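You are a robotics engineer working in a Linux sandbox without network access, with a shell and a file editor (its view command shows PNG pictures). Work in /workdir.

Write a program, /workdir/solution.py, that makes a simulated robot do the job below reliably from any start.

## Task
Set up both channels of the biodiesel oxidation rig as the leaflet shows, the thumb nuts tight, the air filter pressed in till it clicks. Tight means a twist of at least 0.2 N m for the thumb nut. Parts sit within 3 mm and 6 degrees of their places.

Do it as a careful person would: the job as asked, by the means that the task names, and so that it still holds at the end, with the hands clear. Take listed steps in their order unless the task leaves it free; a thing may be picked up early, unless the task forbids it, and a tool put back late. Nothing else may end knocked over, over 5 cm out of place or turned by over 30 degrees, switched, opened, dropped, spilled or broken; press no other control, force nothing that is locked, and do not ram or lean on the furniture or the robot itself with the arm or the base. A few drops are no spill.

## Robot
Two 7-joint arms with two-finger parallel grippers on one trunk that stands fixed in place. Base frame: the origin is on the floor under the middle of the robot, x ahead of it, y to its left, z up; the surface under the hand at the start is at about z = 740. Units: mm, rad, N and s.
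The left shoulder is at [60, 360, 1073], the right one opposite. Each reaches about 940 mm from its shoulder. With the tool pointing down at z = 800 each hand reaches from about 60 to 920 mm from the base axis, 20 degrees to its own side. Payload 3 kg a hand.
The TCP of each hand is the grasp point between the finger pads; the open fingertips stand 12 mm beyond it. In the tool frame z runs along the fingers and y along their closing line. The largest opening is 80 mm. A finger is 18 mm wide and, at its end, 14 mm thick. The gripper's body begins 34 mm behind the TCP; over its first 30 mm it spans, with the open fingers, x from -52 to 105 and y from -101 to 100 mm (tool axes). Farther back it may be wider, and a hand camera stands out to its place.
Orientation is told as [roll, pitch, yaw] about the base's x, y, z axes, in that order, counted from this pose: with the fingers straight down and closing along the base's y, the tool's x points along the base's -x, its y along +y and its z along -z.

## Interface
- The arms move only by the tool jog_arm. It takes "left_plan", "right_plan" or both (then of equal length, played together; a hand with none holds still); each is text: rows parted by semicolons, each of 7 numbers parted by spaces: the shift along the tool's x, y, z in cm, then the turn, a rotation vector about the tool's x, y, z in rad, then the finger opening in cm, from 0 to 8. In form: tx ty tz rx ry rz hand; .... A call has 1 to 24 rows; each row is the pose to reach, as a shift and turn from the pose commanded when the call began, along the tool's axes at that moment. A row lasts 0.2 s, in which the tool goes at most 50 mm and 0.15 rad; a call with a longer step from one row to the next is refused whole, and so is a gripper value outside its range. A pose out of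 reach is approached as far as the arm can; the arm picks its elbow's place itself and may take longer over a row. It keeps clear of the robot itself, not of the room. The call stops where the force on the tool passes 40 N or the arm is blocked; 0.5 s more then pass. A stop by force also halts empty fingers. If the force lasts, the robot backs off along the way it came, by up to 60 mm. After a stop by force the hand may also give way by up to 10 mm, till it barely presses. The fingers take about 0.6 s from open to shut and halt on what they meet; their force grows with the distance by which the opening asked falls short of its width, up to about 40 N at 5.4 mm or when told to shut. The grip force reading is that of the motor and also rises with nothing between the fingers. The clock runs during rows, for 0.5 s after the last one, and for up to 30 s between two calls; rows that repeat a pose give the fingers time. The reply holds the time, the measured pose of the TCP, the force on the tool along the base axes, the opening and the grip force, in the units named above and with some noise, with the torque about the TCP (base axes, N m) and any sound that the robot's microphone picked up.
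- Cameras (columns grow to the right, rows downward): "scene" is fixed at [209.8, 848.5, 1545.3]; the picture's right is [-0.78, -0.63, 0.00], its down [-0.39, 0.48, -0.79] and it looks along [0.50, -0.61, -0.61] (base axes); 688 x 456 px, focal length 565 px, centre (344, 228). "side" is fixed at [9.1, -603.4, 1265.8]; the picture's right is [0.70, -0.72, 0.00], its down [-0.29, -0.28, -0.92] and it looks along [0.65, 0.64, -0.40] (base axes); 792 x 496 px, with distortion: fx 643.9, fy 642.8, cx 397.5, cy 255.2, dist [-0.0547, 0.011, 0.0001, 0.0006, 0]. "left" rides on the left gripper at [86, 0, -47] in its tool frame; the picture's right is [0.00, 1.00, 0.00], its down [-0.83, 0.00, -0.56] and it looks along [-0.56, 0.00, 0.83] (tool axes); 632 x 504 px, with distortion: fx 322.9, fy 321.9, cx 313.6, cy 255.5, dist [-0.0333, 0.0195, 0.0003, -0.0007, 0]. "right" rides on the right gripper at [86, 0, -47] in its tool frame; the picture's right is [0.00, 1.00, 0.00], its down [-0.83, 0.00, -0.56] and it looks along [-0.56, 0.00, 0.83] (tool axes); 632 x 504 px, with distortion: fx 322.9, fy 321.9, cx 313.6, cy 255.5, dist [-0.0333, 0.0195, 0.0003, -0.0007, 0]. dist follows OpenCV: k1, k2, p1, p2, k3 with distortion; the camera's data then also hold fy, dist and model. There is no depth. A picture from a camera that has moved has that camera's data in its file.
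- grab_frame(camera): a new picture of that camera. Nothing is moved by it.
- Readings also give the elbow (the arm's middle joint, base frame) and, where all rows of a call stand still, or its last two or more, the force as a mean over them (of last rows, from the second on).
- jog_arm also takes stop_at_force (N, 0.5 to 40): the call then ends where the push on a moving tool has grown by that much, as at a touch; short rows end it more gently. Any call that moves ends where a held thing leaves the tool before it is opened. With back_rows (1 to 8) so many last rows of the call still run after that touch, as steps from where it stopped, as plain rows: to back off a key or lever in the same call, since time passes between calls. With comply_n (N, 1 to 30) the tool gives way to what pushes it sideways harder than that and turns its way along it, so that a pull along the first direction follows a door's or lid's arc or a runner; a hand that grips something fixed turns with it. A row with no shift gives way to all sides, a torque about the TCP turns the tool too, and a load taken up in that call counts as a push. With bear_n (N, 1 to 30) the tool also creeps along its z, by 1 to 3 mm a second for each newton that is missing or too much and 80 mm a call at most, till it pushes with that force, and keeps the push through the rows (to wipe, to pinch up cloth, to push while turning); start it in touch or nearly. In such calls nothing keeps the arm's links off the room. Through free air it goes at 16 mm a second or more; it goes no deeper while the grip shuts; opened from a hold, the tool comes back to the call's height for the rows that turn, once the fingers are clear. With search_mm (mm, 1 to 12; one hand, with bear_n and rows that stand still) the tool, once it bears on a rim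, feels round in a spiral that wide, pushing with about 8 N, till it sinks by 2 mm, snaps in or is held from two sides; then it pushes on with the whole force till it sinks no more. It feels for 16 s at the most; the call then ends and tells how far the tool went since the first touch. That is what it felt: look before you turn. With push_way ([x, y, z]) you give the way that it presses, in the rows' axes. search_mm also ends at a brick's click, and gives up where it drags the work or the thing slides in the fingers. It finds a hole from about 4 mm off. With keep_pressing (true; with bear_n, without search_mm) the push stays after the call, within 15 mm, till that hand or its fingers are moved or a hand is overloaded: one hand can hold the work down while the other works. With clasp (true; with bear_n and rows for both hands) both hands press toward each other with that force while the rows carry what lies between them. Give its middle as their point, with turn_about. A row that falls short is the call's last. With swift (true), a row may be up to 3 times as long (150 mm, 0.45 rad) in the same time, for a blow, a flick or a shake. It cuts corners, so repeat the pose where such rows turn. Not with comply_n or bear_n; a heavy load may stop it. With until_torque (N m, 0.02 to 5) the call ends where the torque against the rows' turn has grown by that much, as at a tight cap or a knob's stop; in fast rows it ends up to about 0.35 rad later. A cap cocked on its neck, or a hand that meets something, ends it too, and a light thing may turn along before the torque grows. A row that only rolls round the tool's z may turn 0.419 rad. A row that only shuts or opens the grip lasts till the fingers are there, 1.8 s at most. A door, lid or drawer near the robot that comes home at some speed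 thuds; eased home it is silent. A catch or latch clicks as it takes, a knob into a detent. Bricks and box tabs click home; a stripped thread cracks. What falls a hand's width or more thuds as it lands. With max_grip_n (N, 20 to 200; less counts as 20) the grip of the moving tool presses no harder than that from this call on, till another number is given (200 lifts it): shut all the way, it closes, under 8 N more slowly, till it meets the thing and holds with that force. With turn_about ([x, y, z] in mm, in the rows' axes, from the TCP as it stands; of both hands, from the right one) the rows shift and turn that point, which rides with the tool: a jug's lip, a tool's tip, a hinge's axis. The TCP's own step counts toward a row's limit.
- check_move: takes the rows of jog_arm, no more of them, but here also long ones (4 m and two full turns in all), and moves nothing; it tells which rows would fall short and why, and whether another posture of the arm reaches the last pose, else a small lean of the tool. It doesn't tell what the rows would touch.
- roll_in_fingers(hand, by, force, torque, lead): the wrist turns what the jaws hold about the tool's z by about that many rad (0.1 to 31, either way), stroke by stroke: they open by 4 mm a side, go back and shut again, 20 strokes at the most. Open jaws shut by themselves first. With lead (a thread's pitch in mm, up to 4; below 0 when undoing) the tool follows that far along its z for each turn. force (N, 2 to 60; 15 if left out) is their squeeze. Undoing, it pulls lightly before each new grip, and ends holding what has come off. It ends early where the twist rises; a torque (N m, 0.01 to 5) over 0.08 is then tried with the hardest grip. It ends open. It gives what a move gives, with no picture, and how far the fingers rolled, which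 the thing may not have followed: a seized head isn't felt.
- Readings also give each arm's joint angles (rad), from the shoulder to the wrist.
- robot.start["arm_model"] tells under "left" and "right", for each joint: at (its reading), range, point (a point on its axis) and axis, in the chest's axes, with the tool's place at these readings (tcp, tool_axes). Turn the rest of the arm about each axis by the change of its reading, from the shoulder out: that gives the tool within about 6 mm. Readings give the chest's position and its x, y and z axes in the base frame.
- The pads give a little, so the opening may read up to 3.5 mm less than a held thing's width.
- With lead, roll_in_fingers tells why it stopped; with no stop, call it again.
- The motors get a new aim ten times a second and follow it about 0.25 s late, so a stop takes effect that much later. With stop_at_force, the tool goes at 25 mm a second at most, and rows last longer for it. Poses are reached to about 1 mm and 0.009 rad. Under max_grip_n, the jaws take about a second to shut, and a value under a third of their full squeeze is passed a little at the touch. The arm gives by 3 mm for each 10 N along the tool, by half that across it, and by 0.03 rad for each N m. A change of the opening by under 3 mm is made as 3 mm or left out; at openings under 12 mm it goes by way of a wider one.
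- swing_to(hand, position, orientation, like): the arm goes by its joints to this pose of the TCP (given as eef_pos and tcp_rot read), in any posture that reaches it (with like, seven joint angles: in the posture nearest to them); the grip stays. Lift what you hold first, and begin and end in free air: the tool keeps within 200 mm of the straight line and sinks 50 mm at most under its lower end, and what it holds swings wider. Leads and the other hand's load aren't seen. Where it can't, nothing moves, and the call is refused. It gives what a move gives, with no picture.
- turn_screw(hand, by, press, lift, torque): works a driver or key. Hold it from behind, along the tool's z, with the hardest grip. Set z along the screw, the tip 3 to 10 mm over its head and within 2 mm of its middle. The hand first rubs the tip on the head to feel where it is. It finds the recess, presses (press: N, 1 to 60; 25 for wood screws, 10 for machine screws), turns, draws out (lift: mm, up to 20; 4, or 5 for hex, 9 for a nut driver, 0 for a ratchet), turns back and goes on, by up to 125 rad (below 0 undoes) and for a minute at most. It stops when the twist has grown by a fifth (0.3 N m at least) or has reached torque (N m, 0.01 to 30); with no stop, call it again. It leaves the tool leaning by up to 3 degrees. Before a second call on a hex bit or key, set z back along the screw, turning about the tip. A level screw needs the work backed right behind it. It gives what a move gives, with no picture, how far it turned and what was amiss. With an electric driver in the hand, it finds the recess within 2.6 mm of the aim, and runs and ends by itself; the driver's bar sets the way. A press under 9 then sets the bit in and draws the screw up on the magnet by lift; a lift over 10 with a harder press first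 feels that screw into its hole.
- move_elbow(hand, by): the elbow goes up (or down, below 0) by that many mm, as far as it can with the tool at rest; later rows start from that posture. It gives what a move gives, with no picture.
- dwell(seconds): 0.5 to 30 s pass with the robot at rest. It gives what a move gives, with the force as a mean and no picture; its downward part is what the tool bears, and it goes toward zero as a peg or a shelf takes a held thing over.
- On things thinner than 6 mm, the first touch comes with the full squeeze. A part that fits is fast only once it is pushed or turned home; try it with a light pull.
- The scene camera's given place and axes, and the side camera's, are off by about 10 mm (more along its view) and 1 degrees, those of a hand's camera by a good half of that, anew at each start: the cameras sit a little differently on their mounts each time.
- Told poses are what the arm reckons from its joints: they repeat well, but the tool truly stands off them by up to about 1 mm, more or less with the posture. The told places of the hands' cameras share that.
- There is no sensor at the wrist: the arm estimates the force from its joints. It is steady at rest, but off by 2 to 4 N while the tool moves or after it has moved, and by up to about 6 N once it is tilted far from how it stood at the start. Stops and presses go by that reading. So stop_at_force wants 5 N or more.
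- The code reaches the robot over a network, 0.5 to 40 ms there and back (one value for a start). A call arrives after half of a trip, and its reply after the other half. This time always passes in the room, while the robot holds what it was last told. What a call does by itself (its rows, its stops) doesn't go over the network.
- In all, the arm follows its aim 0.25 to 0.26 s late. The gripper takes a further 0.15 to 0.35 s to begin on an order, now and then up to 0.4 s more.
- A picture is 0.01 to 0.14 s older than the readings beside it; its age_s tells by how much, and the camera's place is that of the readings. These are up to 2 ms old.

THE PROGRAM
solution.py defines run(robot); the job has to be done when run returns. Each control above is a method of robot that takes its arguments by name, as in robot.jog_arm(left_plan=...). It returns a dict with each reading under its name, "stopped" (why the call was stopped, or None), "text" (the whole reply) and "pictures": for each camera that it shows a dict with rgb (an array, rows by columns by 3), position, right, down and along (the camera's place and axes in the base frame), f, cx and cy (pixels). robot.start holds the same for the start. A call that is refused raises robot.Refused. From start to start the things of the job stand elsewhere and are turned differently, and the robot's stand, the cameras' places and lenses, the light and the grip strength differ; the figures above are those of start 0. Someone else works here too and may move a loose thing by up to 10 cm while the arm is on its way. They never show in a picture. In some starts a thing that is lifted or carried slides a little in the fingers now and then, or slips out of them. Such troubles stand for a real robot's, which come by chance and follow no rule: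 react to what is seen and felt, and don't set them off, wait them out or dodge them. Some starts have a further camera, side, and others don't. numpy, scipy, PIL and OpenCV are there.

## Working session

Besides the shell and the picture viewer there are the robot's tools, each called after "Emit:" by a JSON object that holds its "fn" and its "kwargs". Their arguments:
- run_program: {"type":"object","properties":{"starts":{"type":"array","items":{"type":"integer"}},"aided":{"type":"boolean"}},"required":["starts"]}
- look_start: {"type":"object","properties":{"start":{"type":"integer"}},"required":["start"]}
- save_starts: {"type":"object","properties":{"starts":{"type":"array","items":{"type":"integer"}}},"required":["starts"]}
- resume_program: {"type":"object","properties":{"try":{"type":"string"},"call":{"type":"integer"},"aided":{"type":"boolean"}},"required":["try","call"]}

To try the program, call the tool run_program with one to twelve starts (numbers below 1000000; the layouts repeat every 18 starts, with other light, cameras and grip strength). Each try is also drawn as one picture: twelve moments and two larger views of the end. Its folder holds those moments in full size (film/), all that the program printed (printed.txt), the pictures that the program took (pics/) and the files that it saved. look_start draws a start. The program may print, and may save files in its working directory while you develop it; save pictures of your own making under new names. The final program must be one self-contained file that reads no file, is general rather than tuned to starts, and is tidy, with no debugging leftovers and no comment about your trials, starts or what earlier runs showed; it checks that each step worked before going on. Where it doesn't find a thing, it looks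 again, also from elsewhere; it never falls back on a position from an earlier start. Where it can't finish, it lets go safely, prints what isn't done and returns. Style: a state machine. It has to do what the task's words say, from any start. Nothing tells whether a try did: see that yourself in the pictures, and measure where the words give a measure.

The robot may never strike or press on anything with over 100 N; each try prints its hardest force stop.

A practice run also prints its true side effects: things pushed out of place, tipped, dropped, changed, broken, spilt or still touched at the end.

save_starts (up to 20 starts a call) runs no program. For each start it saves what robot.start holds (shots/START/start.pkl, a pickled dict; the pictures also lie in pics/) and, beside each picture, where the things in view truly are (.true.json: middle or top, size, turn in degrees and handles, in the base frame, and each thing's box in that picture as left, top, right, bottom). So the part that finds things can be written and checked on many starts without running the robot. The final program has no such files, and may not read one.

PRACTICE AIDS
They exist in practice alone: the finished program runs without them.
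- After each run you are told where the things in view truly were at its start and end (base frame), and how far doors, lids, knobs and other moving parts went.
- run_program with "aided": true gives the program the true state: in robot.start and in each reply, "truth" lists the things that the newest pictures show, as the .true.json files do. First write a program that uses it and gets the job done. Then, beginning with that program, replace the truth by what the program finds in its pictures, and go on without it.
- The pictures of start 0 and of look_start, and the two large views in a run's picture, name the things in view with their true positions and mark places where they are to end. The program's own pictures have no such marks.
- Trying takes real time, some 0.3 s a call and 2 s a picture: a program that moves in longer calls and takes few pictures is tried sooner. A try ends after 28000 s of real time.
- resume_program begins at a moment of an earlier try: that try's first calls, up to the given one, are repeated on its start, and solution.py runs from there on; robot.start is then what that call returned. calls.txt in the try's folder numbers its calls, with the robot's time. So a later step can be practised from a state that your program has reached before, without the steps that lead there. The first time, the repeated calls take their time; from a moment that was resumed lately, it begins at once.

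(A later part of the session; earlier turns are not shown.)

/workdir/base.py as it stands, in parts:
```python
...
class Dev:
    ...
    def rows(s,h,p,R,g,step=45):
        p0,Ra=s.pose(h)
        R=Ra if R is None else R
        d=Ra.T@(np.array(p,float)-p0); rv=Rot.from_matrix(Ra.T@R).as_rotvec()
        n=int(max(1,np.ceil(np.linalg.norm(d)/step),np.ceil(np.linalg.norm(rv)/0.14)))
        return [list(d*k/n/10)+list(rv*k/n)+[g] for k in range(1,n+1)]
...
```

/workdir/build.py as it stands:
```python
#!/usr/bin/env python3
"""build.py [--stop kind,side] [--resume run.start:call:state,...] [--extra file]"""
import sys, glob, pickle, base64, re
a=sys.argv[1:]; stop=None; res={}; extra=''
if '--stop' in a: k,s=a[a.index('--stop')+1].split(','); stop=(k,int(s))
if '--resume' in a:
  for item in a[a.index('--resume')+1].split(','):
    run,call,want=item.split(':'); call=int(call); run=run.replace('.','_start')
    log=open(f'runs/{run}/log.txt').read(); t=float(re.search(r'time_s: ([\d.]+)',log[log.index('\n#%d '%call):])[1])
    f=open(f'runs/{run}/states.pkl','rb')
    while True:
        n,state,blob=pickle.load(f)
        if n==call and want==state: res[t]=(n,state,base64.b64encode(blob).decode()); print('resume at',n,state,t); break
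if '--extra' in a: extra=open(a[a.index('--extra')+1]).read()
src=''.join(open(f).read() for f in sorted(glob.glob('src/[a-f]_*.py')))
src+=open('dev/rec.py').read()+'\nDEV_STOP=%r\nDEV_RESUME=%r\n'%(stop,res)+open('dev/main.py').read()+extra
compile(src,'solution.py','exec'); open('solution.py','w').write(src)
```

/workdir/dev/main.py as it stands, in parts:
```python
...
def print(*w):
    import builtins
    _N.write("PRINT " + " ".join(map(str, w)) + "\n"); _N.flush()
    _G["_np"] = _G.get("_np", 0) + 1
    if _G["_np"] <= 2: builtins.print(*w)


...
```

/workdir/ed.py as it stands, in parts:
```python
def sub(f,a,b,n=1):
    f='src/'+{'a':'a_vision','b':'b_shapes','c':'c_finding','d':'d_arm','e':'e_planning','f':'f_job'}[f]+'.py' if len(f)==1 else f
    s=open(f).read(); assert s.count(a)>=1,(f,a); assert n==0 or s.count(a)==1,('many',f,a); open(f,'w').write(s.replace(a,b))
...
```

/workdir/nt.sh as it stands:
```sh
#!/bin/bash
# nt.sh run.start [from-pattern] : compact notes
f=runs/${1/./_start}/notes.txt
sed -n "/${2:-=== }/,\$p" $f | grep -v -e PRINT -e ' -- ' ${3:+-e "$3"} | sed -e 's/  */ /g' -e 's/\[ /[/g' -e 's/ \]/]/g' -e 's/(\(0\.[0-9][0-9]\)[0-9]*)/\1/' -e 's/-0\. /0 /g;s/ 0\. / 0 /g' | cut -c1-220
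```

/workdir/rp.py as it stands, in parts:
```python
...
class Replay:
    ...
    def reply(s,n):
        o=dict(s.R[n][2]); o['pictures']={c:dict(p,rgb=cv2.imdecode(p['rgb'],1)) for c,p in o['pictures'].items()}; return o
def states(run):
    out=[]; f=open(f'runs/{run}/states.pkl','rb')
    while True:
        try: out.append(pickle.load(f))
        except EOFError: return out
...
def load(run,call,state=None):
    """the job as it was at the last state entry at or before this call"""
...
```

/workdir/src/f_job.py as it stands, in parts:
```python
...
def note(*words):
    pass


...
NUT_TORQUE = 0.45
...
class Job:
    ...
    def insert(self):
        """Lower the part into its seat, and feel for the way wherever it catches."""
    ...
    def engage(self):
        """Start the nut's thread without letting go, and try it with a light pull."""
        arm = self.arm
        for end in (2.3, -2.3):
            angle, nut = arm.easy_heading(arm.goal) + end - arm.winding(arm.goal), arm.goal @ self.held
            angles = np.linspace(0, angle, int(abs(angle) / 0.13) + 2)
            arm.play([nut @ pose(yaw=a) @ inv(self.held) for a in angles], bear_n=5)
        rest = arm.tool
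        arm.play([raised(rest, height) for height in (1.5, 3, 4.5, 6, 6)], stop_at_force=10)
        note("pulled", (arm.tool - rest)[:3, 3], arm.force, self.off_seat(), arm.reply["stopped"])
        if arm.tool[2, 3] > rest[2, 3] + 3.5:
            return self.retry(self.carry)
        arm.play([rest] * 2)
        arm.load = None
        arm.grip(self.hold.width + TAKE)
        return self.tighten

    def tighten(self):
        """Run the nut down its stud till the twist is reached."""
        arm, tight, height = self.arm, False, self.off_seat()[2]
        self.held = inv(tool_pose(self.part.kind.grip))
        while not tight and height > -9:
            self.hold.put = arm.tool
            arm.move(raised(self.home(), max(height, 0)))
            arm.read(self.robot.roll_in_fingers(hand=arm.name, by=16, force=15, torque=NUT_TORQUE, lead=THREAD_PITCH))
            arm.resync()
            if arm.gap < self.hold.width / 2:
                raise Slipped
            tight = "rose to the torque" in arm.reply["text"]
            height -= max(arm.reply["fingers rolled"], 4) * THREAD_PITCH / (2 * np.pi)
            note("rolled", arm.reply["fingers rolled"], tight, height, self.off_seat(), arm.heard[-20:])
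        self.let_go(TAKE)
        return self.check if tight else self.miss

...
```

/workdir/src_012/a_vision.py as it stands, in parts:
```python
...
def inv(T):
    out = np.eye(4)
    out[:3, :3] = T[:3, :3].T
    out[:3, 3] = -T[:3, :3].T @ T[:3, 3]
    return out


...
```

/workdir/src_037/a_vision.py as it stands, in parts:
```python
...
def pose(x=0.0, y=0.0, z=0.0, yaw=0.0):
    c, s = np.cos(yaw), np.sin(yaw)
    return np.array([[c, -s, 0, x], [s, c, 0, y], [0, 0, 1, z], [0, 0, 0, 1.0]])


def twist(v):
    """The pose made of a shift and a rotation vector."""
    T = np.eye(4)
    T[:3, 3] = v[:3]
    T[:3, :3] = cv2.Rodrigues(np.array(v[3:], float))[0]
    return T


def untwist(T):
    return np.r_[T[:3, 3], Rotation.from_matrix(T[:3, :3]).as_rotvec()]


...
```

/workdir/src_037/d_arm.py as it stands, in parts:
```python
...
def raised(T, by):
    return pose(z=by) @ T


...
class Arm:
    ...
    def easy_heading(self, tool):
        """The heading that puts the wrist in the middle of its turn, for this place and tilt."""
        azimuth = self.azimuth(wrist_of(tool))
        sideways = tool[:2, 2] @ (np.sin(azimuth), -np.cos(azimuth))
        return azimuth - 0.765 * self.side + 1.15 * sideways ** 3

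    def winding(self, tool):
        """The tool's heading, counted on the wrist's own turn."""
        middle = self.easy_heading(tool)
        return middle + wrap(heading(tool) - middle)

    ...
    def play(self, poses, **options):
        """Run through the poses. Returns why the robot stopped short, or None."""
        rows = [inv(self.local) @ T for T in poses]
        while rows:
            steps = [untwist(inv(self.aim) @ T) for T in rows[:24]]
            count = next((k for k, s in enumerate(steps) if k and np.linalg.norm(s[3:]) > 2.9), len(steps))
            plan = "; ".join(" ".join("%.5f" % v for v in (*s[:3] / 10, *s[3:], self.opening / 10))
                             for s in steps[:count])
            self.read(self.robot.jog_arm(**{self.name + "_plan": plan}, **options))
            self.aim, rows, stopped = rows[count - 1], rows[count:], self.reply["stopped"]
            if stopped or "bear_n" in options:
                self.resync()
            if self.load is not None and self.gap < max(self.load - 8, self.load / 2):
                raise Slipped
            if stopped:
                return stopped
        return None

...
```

```bash
cd /workdir && for a in "124 'cover', 1" "127 'cover', -1" "126 'cover', -1" "121 'cover', 1"; do set -- $a; echo "# $1"; ./nt.sh 038.$1 "=== \[($2 $3)" | grep -E "in hand|hover|lowered|searched|SETBACK|check|gap" | cut -c1-170 | awk '{print} /check/{exit}'; done
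```

```text
# 124
 166 gap 53.30 [-1.6 -0.4 1.4]
 169 in hand 0.88 0.88 [-0.01 -0.01 -0.01 -0.57 0.21 -0.68] [0. -0.01 -0.02 -0.57 0.46 -1.09] 
 170 hover [-0.22 0.3 30.83]
 172 lowered True [0.41 -0.5 4.33] [-0.5 0.1 1.5]
 173 in hand 0.25 0.79 [0.07 -0.01 0.03 -0.04 -1.1 0.35] [-0.08 -0.05 -0.47 -0.22 167.37 -2.3] SLID
 174 SETBACK 1 put_back
 184 gap 53.00 [-0.2 -0.7 0.5]
 187 in hand 0.63 0.91 [0.08 -0.22 0.11 -0.22 -4.69 -8.04] [-0.04 0.04 0.46 -0.09 -21.99 -31.96] SLID
 188 hover [0.03 -0.22 31.07]
 190 lowered True [0.17 0.09 0.37] [-0.7 -1.8 0.5]
 193 check 0.85 207.00 [-0.19 0.48 -0.18 -1.43 -2.26 6.56]
# 127
 154 gap 52.80 [0.4 0.5 1.1]
 157 in hand 0.95 0.93 [-0.11 -0.02 0.2 0.11 5.54 -0.94] [-0.07 -0.03 0.2 0.28 7.52 -2.36] 
 158 hover [-0.19 0.44 31.02]
 160 lowered True [-0.01 -0.34 7.51] [2.3 0 0.4]
 161 in hand 0.19 0.91 [0.04 0.03 0.06 0.03 0.33 -0.57] [0.08 0 0.77 -0.71 -180.17 -2.44] SLID
 162 SETBACK 1 put_back
 172 gap 52.80 [0.3 -0.2 0.6]
 175 in hand 0.95 0.96 [-0.16 -0.06 0.09 -0.1 2.98 -0.26] [-0.1 -0.06 0.06 -0.07 3.92 -0.6] 
 176 hover [0.07 -0.42 31.4]
 178 lowered True [-0.35 -0.29 0.3] [0.5 -0.2 0.4]
 181 check 0.95 188.00 [0.19 -0.22 -0.1 -1.41 -0.32 4.46]
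# 126
 151 gap 53.20 [0.4 0.9 0.5]
 154 in hand 0.91 0.91 [-0.11 -0.05 0.24 -0.02 3.59 0.64] [-0.1 -0.05 0.27 -0.16 4.66 0.99] 
 155 hover [0.11 0.12 30.54]
 157 lowered True [0.49 0.61 3.53] [-1. 0.3 -1.2]
 158 in hand 0.79 0.93 [0.16 0 -0.15 0.06 -13.71 -0.01] [0. 0 0.02 -0.64 -37.22 -1.05] SLID
 159 searched [-0.61 -1.51 -0.06] [1.1 0.5 -0.9] stopped in row 2 (right hand): it sank and bears again, or is held from two sides; the commanded pose is now the measured
 160 in hand 0.29 0.43 [0.22 -0.04 0.5 0.26 5.42 0.12] [0.75 0.05 -0.07 0.46 33.26 23.46] SLID
 161 lowered True [-1.18 -0.2 -0.15] [-0.2 0.9 0.6]
 164 check 0.93 206.00 [0.49 1.34 -0.02 -4.16 -0.83 -45.69]
# 121
 168 gap 52.90 [-0.4 1.2 -0.9]
 171 in hand 0.85 0.83 [0.01 0.05 -0.1 0.11 -0.08 -2.55] [0.04 0.08 -0.16 0.13 1.14 -4.24] 
 172 hover [-0.37 -0.34 31.24]
 174 lowered True [0.32 -0.73 3.24] [0.4 0.5 -0.4]
 175 in hand 0.54 0.85 [-0.26 0.06 -0.01 0.01 4.26 1.36] [0.02 -0.01 -0.23 0.46 45.5 -2.38] SLID
 176 searched [1.33 -0.89 0.02] [0.5 0.9 -0.4] stopped in row 2 (left hand): it sank and bears again, or is held from two sides; the commanded pose is now the measured on
 177 in hand 0.63 0.83 [0.25 -0.02 -0.11 -0.05 -7.06 0.03] [0.09 0.05 -0.04 0.13 -45.02 -2.4] SLID
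 178 lowered True [0.66 0.06 0.49] [0.2 0.7 0.2]
 181 check 0.84 207.00 [-0.26 0.74 -0.07 -0.47 -1.03 -0.59]
```

```bash
cd /workdir && python3 - <<'EOF'
from ed import *
sub('d','''        while rows:
            steps = [untwist(inv(self.aim) @ T) for T in rows[:24]]
''','''        while rows:
            steps = [untwist(inv(self.aim) @ T) for T in rows[:24]]
            if np.linalg.norm(steps[0][:3]) > 49.5 or np.linalg.norm(steps[0][3:]) > 0.148:
                rows.insert(0, self.aim @ twist(steps[0] / 2))
                continue
''')
sub('f','''        for end in (2.3, -2.3):
            angle, nut = arm.easy_heading(arm.goal) + end - arm.winding(arm.goal), arm.goal @ self.held
            angles = np.linspace(0, angle, int(abs(angle) / 0.13) + 2)
            arm.play([nut @ pose(yaw=a) @ inv(self.held) for a in angles], bear_n=5)
''','''        left = arm.winding(arm.goal) - arm.easy_heading(arm.goal) + 2.4    # of the wrist's turn
        for angle in (max(1.8 - left, 0), -np.clip(left, 1.8, 2.8)):
            nut, angles = arm.goal @ self.held, np.linspace(0, angle, int(abs(angle) / 0.13) + 3)
            arm.play([nut @ pose(yaw=a) @ inv(self.held) for a in angles], bear_n=5, until_torque=NUT_TORQUE)
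''')
sub('f','by=16, force=15','by=15, force=15')
sub('f','''        note("pulled",''','''        note("pulled", turned,''')
sub('f','''        rest = arm.tool
        arm.play([raised(rest, height)''','''        turned = (left, arm.reply["stopped"], arm.reply[arm.name + "_wrist_torque"])  # dev
        rest = arm.tool
        arm.play([raised(rest, height)''')
EOF
grep -n "def twist" -A12 src/a_vision.py | head -30; python3 - <<'EOF'
import pickle
f=open('/workdir/runs/038_start127/states.pkl','rb')
try:
  while True:
    n,s,b=pickle.load(f)
    if s in('engage',): print(n,s)
except EOFError: pass
EOF
python3 build.py --resume 038.127:289:engage --stop lance,-1
```

```text
28:def twist(v):
29-    """The pose made of a shift and a rotation vector."""
30-    T = np.eye(4)
31-    T[:3, 3] = v[:3]
32-    T[:3, :3] = cv2.Rodrigues(np.array(v[3:], float))[0]
33-    return T
34-
35-
36-def untwist(T):
37-    return np.r_[T[:3, 3], Rotation.from_matrix(T[:3, :3]).as_rotvec()]
38-
39-
40-def turn(x=0.0, y=0.0, z=0.0):
262 engage
289 engage
309 engage
resume at 289 engage 695.3
```

Emit:
{"fn": "resume_program", "kwargs": {"try": "038_start127", "call": 289}}

```text
start 127: the program ran to its end; ended at 879 s after 15 calls; force stops 0; side effects: none; picture: runs/039_start127/film.png
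truly, at the start (base frame, mm): heat sleeve middle [688.0, 245.0, 769.0], turned -97.0 degrees; reaction tube middle [775.0, 407.0, 806.0], turned -90.0 degrees; measuring cup middle [652.0, 408.0, 775.0], turned -83.0 degrees; cup cover middle [592.0, 290.0, 752.0], turned -106.0 degrees; tube head middle [563.0, 179.0, 747.0], turned 111.0 degrees; air lance middle [780.0, 300.0, 817.0], turned 0.0 degrees; electrode middle [757.0, -160.0, 788.0], turned -90.0 degrees; vapour bridge middle [807.0, -190.0, 796.0], turned -90.0 degrees; heat sleeve middle [682.0, -164.0, 769.0], turned -86.0 degrees; reaction tube middle [775.0, 347.0, 806.0], turned -90.0 degrees; measuring cup middle [635.0, -313.0, 775.0], turned -94.0 degrees; cup cover middle [590.0, -179.0, 752.0], turned 67.0 degrees; tube head middle [586.0, -79.0, 747.0], turned -89.0 degrees; air lance middle [780.0, 258.0, 817.0], turned 0.0 degrees; electrode middle [757.0, -210.0, 788.0], turned -90.0 degrees; vapour bridge middle [807.0, -290.0, 796.0], turned -90.0 degrees
truly, at the end (base frame, mm): heat sleeve middle [724.0, 92.0, 779.0], turned 142.0 degrees; reaction tube middle [724.0, 92.0, 813.0], turned -156.0 degrees; measuring cup middle [726.0, 167.0, 830.0], turned -140.0 degrees; cup cover middle [726.0, 156.0, 870.0], turned -90.0 degrees; tube head middle [725.0, 104.0, 874.0], turned 88.0 degrees; air lance middle [780.0, 300.0, 817.0], turned 0.0 degrees; electrode middle [757.0, -160.0, 788.0], turned -90.0 degrees; vapour bridge middle [807.0, -190.0, 796.0], turned -90.0 degrees; heat sleeve middle [725.0, 8.0, 779.0], turned -39.0 degrees; reaction tube middle [726.0, 9.0, 813.0], turned -75.0 degrees; measuring cup middle [725.0, -66.0, 830.0], turned -48.0 degrees; cup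 cover middle [725.0, -56.0, 870.0], turned 89.0 degrees; tube head middle [726.0, -4.0, 874.0], turned -92.0 degrees; air lance middle [780.0, 258.0, 817.0], turned 0.0 degrees; electrode middle [757.0, -210.0, 788.0], turned -90.0 degrees; vapour bridge middle [807.0, -290.0, 796.0], turned -90.0 degrees
```

```bash
cd /workdir; ./nt.sh 039.127 "." | cut -c1-220 | head -20
```

```text
 292 pulled ((1.9274549088152289), None, [0.11, -0.07, 0.04]) [0 0 -0.1] [-1.8 -3.1 -6.3] [-0.53 -0.31 6.95] None
 296 rolled 14.99 False 2.96 [-0.26 -0.1 1.59] snap
 298 rolled 14.99 False -0.02 [-0.07 0.05 -0.21] snap
 300 rolled 6.51 True -1.32 [-0.7 -0.74 -0.81] snap
 303 look [-0.16 -0.05 0.01 -0.08 -0.13 0.69] [0.72 0.96 0.66] [409. 23. 81.]
 303 check 0.87 82.00 [-0.17 -0.12 -0.08 1.47 -0.81 -0.]
=== [('lance', -1)] call 303 t=875
```

```bash
cd /workdir && cp final.py final_032.py && cat tidy.py | head -60 && python3 tidy.py && wc -l final.py && diff final_032.py final.py | grep -v '^<' | cut -c1-130 | sed -n 1,400p | grep -v '^---' | grep -v -E '^[0-9,]+[acd][0-9,]+$' | tail -135; awk 'length>120' final.py; python3 -m pyflakes final.py 2>/dev/null
```

```text
#!/usr/bin/env python3
"""src -> final.py without the development lines"""
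import ast, glob, re
src=''.join(open(f).read() for f in sorted(glob.glob('src/[a-f]_*.py')))
L=src.split('\n'); drop=set()
def is_note(n):
    if not isinstance(n,ast.Expr): return False
    v=n.value.body if isinstance(n.value,ast.IfExp) else n.value
    return isinstance(v,ast.Call) and getattr(v.func,'id','')=='note'
for n in ast.walk(ast.parse(src)):
    if isinstance(n,ast.stmt):
        if is_note(n) or L[n.lineno-1].endswith('# dev'): drop|=set(range(n.lineno,n.end_lineno+1))
        if isinstance(n,ast.FunctionDef) and n.name=='note': drop|=set(range(n.lineno,n.end_lineno+3))
out='\n'.join(l for i,l in enumerate(L,1) if i not in drop and not re.fullmatch(r'\s*(shares, seen|stopped) = \\',l))
a='''    def run(self, state=None):
        state = state or self.find_rig
'''
assert a in out
out=open('head.txt').read()+out.replace(a,'''    def run(self):
        state = self.find_rig
''')+'''

def run(robot):
    Job(robot).run()
'''
tree=ast.parse(out); open('final.py','w').write(out)
# unused things
used={n.id for n in ast.walk(tree) if isinstance(n,ast.Name) and isinstance(n.ctx,ast.Load)}|{n.attr for n in ast.walk(tree) if isinstance(n,ast.Attribute) and isinstance(n.ctx,ast.Load)}
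for n in ast.walk(tree):
    if isinstance(n,(ast.FunctionDef,ast.ClassDef)) and n.name not in used and not n.name.startswith('__'): print('unused def',n.name)
    if isinstance(n,ast.Attribute) and isinstance(n.ctx,ast.Store) and n.attr not in used: print('unused attr',n.attr)
    if isinstance(n,ast.alias) and (n.asname or n.name) not in used: print('unused import',n.name)
    if isinstance(n,ast.FunctionDef):
        loads={m.id for m in ast.walk(n) if isinstance(m,ast.Name) and isinstance(m.ctx,ast.Load)}
        for v in {m.id for m in ast.walk(n) if isinstance(m,ast.Name) and isinstance(m.ctx,ast.Store)}|{m.arg for m in n.args.args}:
            if v not in loads and v not in('_','self'): print('unused local',n.name,v)
for n in tree.body:
    if isinstance(n,ast.Assign):
        for m in ast.walk(n.targets[0]):
            if isinstance(m,ast.Name) and m.id not in used: print('unused const',m.id)
print(len(out.split('\n')),'lines; long:',[(i,len(l)) for i,l in enumerate(out.split('\n'),1) if len(l)>125]); assert 'note' not in out and 'dev' not in out
unused attr girth
2177 lines; long: []
2176 final.py
>             turns = [pose(z=-apply(T, shape.spots.mean(0))[2]) @ T for T in turns]
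>             shifts = step * grid(2.5, 0.85, np.arange(-3, 3.1, 0.75))
>         guessed += guesses(views, shape, scene, places, turns, shifts, step)
>         free = Unknown([body], (4, 4, 4 if perched else 1.5, 0.06, 0.06, 0.15), room_axes(body, body.middle))
>             if np.linalg.norm(steps[0][:3]) > 49.5 or np.linalg.norm(steps[0][3:]) > 0.148:
>                 rows.insert(0, self.aim @ twist(steps[0] / 2))
>                 continue
> def pinches(points):
>     """Where pads that close along y would meet two opposite sides of these points: the TCP, the width and how far
>     toward the fingertips they touch."""
>     (x0, _, z0), (x1, _, z1) = points.min(0), points.max(0)
>     for x in np.arange(x0 + 4, x1 - 3, 6):
>         column = points[np.abs(points[:, 0] - x) < 9]
>         for z in np.arange(z0 - 8, z1 - 4, 2):
>             q = column[column[:, 2] < z + 16] - (x, 0, z)
>             if len(q):
>                 lo, hi = q[:, 1].min(), q[:, 1].max()
>                 ends = np.array([q[np.abs(q[:, 1] - y) < 0.5].mean(0) for y in (lo, hi)])[:, ::2]
>                 on_pads = (np.abs(ends - (0, 2)) < (5, 7.5)).all()
>                 if on_pads and 5 < hi - lo < WIDE_OPEN - TAKE and np.linalg.norm(ends[0] - ends[1]) < 4:
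>                     yield (x, (lo + hi) / 2, z), hi - lo, max(ends[:, 1].max(), 0)
> 
> 
>     skin = apply(part.T, part.shape.skin)
>     for way, pitch in product([(np.cos(a), np.sin(a), 0) for a in np.arange(32) * np.pi / 16] + [UP, -UP],
>                               PITCHES + (-0.7, 0.7)):
>         closing = part.T[:3, :3] @ way
>         R = pointing(downward(closing), closing) @ turn(y=pitch)
>         for place, width, rise in pinches(apply(inv(R), skin)) if abs(closing[2]) < 0.6 else ():
>             take = R @ pose(*place)
>             lever = np.linalg.norm(apply(inv(take), skin.mean(0)) * (1, 0, 0.7))
>             cost = 2 + 6 * abs(pitch) + 6 * abs(closing[2]) + 0.08 * rise ** 2 + 0.1 * lever + 0.03 * width
>             if clearance(skin, take, hand_boxes(width + TAKE), 3.0) > 2.5:
>                 yield from ((cost + 15 * abs(skew), take @ turn(z=skew), width) for skew in (0, -0.13, 0.13))
> 
> 
> def overhung(points, part):
>     """The points round a part, and those below them: what a hand has to pass that comes down on it."""
>     points = within(points, part.middle, 220)
>     high = points[points[:, 2] > part.middle[2] + 10]
>     return np.vstack([points] + [high - depth * UP for depth in (15, 35, 60)])
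>         options, crowd = fallen_grips(part), overhung(crowd, part)
>         foot = pose(*part.middle[:2], apply(part.T, part.shape.skin)[:, 2].min())
>         shifts = [pose(*spot[:3, 3], yaw) @ inv(foot) for yaw in np.arange(8) * np.pi / 4]
>         options, shifts = plate_grips(part), [spot @ inv(part.T)]
>     for cost, take, width in sorted(options, key=lambda option: option[0]):
>         if best and 10 - cost < best.merit:
>             break
>         boxes = hand_boxes(min(width + TAKE, WIDE_OPEN))
>         at_take = rate(arm, take, 100, boxes, crowd)
>         for shift in shifts if at_take > 0 else ():
>             put = raised(shift @ take, max(BENCH + 0.5 - lowest(shift @ take, boxes), 0) * part.askew)
>             merit = min(at_take, rate(arm, put, 100, boxes, points))
>                 best = Hold(merit - cost, arm, take, put, width)
>     """Places on the bench that have room for the part, from the arm's side round to the rig's front.
> 
>     For a fallen part, which takes more room to pick up, the freest ones come first.
>     """
>     radius, ample = (part.shape.radius, 60) if part.askew else (part.shape.hi[0], 13)
>     rated = [(clearance(points, spot, around, ample), spot) for spot in spots if arm.reaches(spot[:3, 3])]
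>     return [spot for room, spot in sorted(rated, key=lambda pair: -pair[0]) if room > 12]
>     best, points = None, overhung(points, part)
> LEAST_EVIDENCE = 7.0
>         """Whether it leans or lies, other than high up in a hand."""
>         return lean_of(self.T) > 0.1 and self.middle[2] < BENCH + 200
>     return [(np.sin(a) * np.cos(b), np.sin(a) * np.sin(b), np.cos(a)) for a in np.arange(0.15, np.pi, 0.3)
>         inside += (points[:, 2] < BENCH - 3).sum()
>     def below(self, point):
>         """The spot to look at for what has come down from this point."""
>         x, y, _ = apply(inv(self.rig.T), point)
>         return apply(self.rig.T, (x, y, 85 if abs(x) < 75 and abs(y) < 160 else 25))
> 
>         """Fits of parts that stand at these places."""
>         """Fits of parts that lie at these places or on a rack."""
>     def perched(self, name, views, spot):
>         """Fits of parts that rest anyhow on other things, sought where their colour shows."""
>         shape, scene = SHAPES[name], self.scene()
>         places = list(islice(colour_patches(views, shape.colour, scene, spot), 5 if shape.colour == "black" else 2))
>         return seek_fallen(views, shape, scene, places, leanings(name), self.is_vacant, perched=True)
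> 
>         deck = [apply(self.rig.T, (x, y, DECK)) for x in (-32, 24) for y in range(-135, 136, 54)]
>         least, places = Part(name, np.eye(4)).least_share, shown_twice(views, places_round(spot, 180) + deck)
>             found += self.perched(name, views, spot) if SHAPES[name].colour else []
>         if closely and all(share < least + 0.2 for share, _ in found):
>             found += self.lying(name, views, places, leanings(name))
>         weighed = [(evidence(views, body, self.scene()), body) for share, body in found if share > least - 0.03]
>         weight, body = max(weighed, key=lambda pair: pair[0], default=(0, None))
>         if weight > LEAST_EVIDENCE:
>             self.parts.append(Part(name, body.T))
>     For each step:  choose > approach > grasp > carry > align > (thread) > insert > release > check
>     For a nut:      ... > insert > engage > tighten > check
>         spots = [bench.below(apply(bench.rig.T, (x, y, 0))) for x in (-120, 40) for y in range(-525, 526, 150)]
>         self.spot = self.bench.below(self.part.middle)
>         if part.askew and self.setbacks % 4 == 1:    # where rescues fail, it may do better elsewhere
>             hold = hold or plan_aside(arms, part, rig, 0, crowd, points)
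>             self.spot = bench.below(part.middle)
>         if not there or abs(arm.gap + 1 - hold.width) > (8 if hold.aim == "aside" else 3):
>         if part.askew:
>         if hold.aim == "aside":
>             return self.move_aside
>         if np.linalg.norm(self.off_seat()[:2]) < 2.5 and self.off_seat()[2] < part.kind.entries[0]:
>             hold.put = hold.take
>             return self.insert
>         return self.carry
>         """Pull a fallen or leaning part out slowly, as it may be caught."""
>         if self.hold.aim == "seat":
>             self.origin = self.bench.berth(part, arm)
>         if arm.move(pose(*40 * (UP if part.kind.flat else self.way_out())) @ arm.goal, step=5, stop_at_force=30):
>         return {"seat": self.carry, "aside": self.move_aside, "over": self.present}[self.hold.aim]
>             if self.off_seat()[2] > max(enough, 5) or kind.flat:
>         if -3 < self.off_seat()[2] < max(enough, 5) and not (kind.flat and lean_of(arm.tool @ self.held) > 0.08):
>             return self.engage if part.name == "nut" else self.release
>     def engage(self):
>         """Start the nut's thread without letting go, and try it with a light pull."""
>         arm = self.arm
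>         left = arm.winding(arm.goal) - arm.easy_heading(arm.goal) + 2.4    # of the wrist's turn
>         for angle in (max(1.8 - left, 0), -np.clip(left, 1.8, 2.8)):
>             nut, angles = arm.goal @ self.held, np.linspace(0, angle, int(abs(angle) / 0.13) + 3)
>             arm.play([nut @ pose(yaw=a) @ inv(self.held) for a in angles], bear_n=5, until_torque=NUT_TORQUE)
>         rest = arm.tool
>         arm.play([raised(rest, height) for height in (1.5, 3, 4.5, 6, 6)], stop_at_force=10)
>         if arm.tool[2, 3] > rest[2, 3] + 3.5:
>             return self.retry(self.carry)
>         arm.play([rest] * 2)
>         arm.load = None
>         arm.grip(self.hold.width + TAKE)
>         return self.tighten
> 
>         self.held = inv(tool_pose(self.part.kind.grip))
>             self.hold.put = arm.tool
>             arm.move(raised(self.home(), max(height, 0)))
>             arm.read(self.robot.roll_in_fingers(hand=arm.name, by=15, force=15, torque=NUT_TORQUE, lead=THREAD_PITCH))
>             if arm.gap < self.hold.width / 2:
>                 raise Slipped
>         self.part.T, self.held = self.arm.tool @ self.held, None
```

```bash
cd /workdir && grep -n "girth" src/*.py && cat tidy.py | head -80
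```

```text
src/a_vision.py:145:        self.girth = min(self.hi[:2] - self.lo[:2]) / 2
#!/usr/bin/env python3
"""src -> final.py without the development lines"""
import ast, glob, re
src=''.join(open(f).read() for f in sorted(glob.glob('src/[a-f]_*.py')))
L=src.split('\n'); drop=set()
def is_note(n):
    if not isinstance(n,ast.Expr): return False
    v=n.value.body if isinstance(n.value,ast.IfExp) else n.value
    return isinstance(v,ast.Call) and getattr(v.func,'id','')=='note'
for n in ast.walk(ast.parse(src)):
    if isinstance(n,ast.stmt):
        if is_note(n) or L[n.lineno-1].endswith('# dev'): drop|=set(range(n.lineno,n.end_lineno+1))
        if isinstance(n,ast.FunctionDef) and n.name=='note': drop|=set(range(n.lineno,n.end_lineno+3))
out='\n'.join(l for i,l in enumerate(L,1) if i not in drop and not re.fullmatch(r'\s*(shares, seen|stopped) = \\',l))
a='''    def run(self, state=None):
        state = state or self.find_rig
'''
assert a in out
out=open('head.txt').read()+out.replace(a,'''    def run(self):
        state = self.find_rig
''')+'''

def run(robot):
    Job(robot).run()
'''
tree=ast.parse(out); open('final.py','w').write(out)
# unused things
used={n.id for n in ast.walk(tree) if isinstance(n,ast.Name) and isinstance(n.ctx,ast.Load)}|{n.attr for n in ast.walk(tree) if isinstance(n,ast.Attribute) and isinstance(n.ctx,ast.Load)}
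for n in ast.walk(tree):
    if isinstance(n,(ast.FunctionDef,ast.ClassDef)) and n.name not in used and not n.name.startswith('__'): print('unused def',n.name)
    if isinstance(n,ast.Attribute) and isinstance(n.ctx,ast.Store) and n.attr not in used: print('unused attr',n.attr)
    if isinstance(n,ast.alias) and (n.asname or n.name) not in used: print('unused import',n.name)
    if isinstance(n,ast.FunctionDef):
        loads={m.id for m in ast.walk(n) if isinstance(m,ast.Name) and isinstance(m.ctx,ast.Load)}
        for v in {m.id for m in ast.walk(n) if isinstance(m,ast.Name) and isinstance(m.ctx,ast.Store)}|{m.arg for m in n.args.args}:
            if v not in loads and v not in('_','self'): print('unused local',n.name,v)
for n in tree.body:
    if isinstance(n,ast.Assign):
        for m in ast.walk(n.targets[0]):
            if isinstance(m,ast.Name) and m.id not in used: print('unused const',m.id)
print(len(out.split('\n')),'lines; long:',[(i,len(l)) for i,l in enumerate(out.split('\n'),1) if len(l)>125]); assert 'note' not in out and 'dev' not in out
```

```bash
cd /workdir && sed -n 135,150p src/a_vision.py && sed -i '145d' src/a_vision.py && python3 tidy.py && cp final.py solution.py && md5sum solution.py && cp -r src src_040 && grep -n "#" solution.py | head -100
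```

```text
    def done(self):
        self.samples = np.vstack(self.edges) if self.edges else np.zeros((0, 11))
        self.cylinders = np.array(self.cylinders, float).reshape(-1, 5)
        self.boxes = np.array(self.boxes, float).reshape(-1, 6)
        x, y, z0, z1, r = self.cylinders.T
        corners = np.vstack([self.samples[:, :3], self.boxes.reshape(-1, 3),
                             np.c_[x - r, y - r, z0], np.c_[x + r, y + r, z1]])
        self.lo, self.hi = corners.min(0), corners.max(0)
        self.bounds = np.r_[self.lo, self.hi][None]
        self.girth = min(self.hi[:2] - self.lo[:2]) / 2
        self.middle, self.radius = (self.lo + self.hi) / 2, np.linalg.norm(self.hi - self.lo) / 2
        return self

    @cached_property
    def skin(self):
2176 lines; long: []
f71cff7c05442751ba34378aef22f837  solution.py
23:# Hue (degrees), its tolerance, and the least and most saturation.
29:# ---------------------------------------------------------------- poses (4 x 4, mm)
72:# ---------------------------------------------------------------- shapes
236:# ---------------------------------------------------------------- pictures
367:# ---------------------------------------------------------------- fitting shapes to pictures
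437:# ---------------------------------------------------------------- the rig and its parts
438:# Sizes in mm. The rig's origin is on the bench between the wells, x to the back, y to channel A.
439:# A part's origin is on its main axis at its lowest point.
445:OUTER_LEG = {"bridge": 28.0}    # how far the legs are off the origin, where none is on it
608:# What each rack holds, and where in its own frame.
628:# ---------------------------------------------------------------- searching pictures for a shape
808:# ---------------------------------------------------------------- the arms
814:WRIST_TURN = 2.78    # to either side; further than that the elbow has to swing out
872:        self.load = None    # the width of what the fingers should hold
1034:# ---------------------------------------------------------------- holds and ways
1036:TAKE, LET_GO = 9.0, 5.0    # how much wider than a part the fingers stand
1043:    grip: tuple          # the TCP's place on it
1044:    width: float         # its width there
1045:    entries: tuple       # heights over its seat at which it enters something, the first one first
1046:    facings: tuple = ()  # the tool's possible headings on it, the better one first; none if it is round
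1047:    flat: bool = False   # whether it is too low for a leaning hand
1048:    slack: float = 0.0   # how much higher it may be gripped
1049:    short: float = 0.0   # how far over its seat the hand leaves it, to be pressed or screwed home
1060:    aim: str = "seat"    # or "aside" for a free spot, or "over" for the other hand
1065:NEAR = 120.0    # how far from a part another one may be in the hand's way
1082:# For a part that has fallen over: the directions on it that point up when it lies on a level,
1083:# and grips (x, z, width) that leave its usual one free for the other hand, the better ones first.
1345:# ---------------------------------------------------------------- what is known of the bench
1349:# The share of a part's edges that has to meet a picture's edges for it to count as seen, if not a half.
1576:# ---------------------------------------------------------------- the job
1586:BETWEEN_HANDS = (-120, -50, 0)    # a place in front of the rig that both hands reach
1609:        self.held = None    # the held part's pose in the tool's frame
1610:        self.origin = None  # where the held part can be put back
1611:        self.spot = None    # where a missing part is looked for first
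1632:    # ---- moving and looking
1668:    # ---- states: getting to know the bench
1764:    # ---- states: taking a part
1774:        if part.askew and self.setbacks % 4 == 1:    # where rescues fail, it may do better elsewhere
1953:    # ---- states: bringing it home
2035:            if left > 100:    # a leg that long would swing in the fingers if it were dragged
2053:        left = arm.winding(arm.goal) - arm.easy_heading(arm.goal) + 2.4    # of the wrist's turn
2141:    # ---- states: after a mishap, and at the end
```

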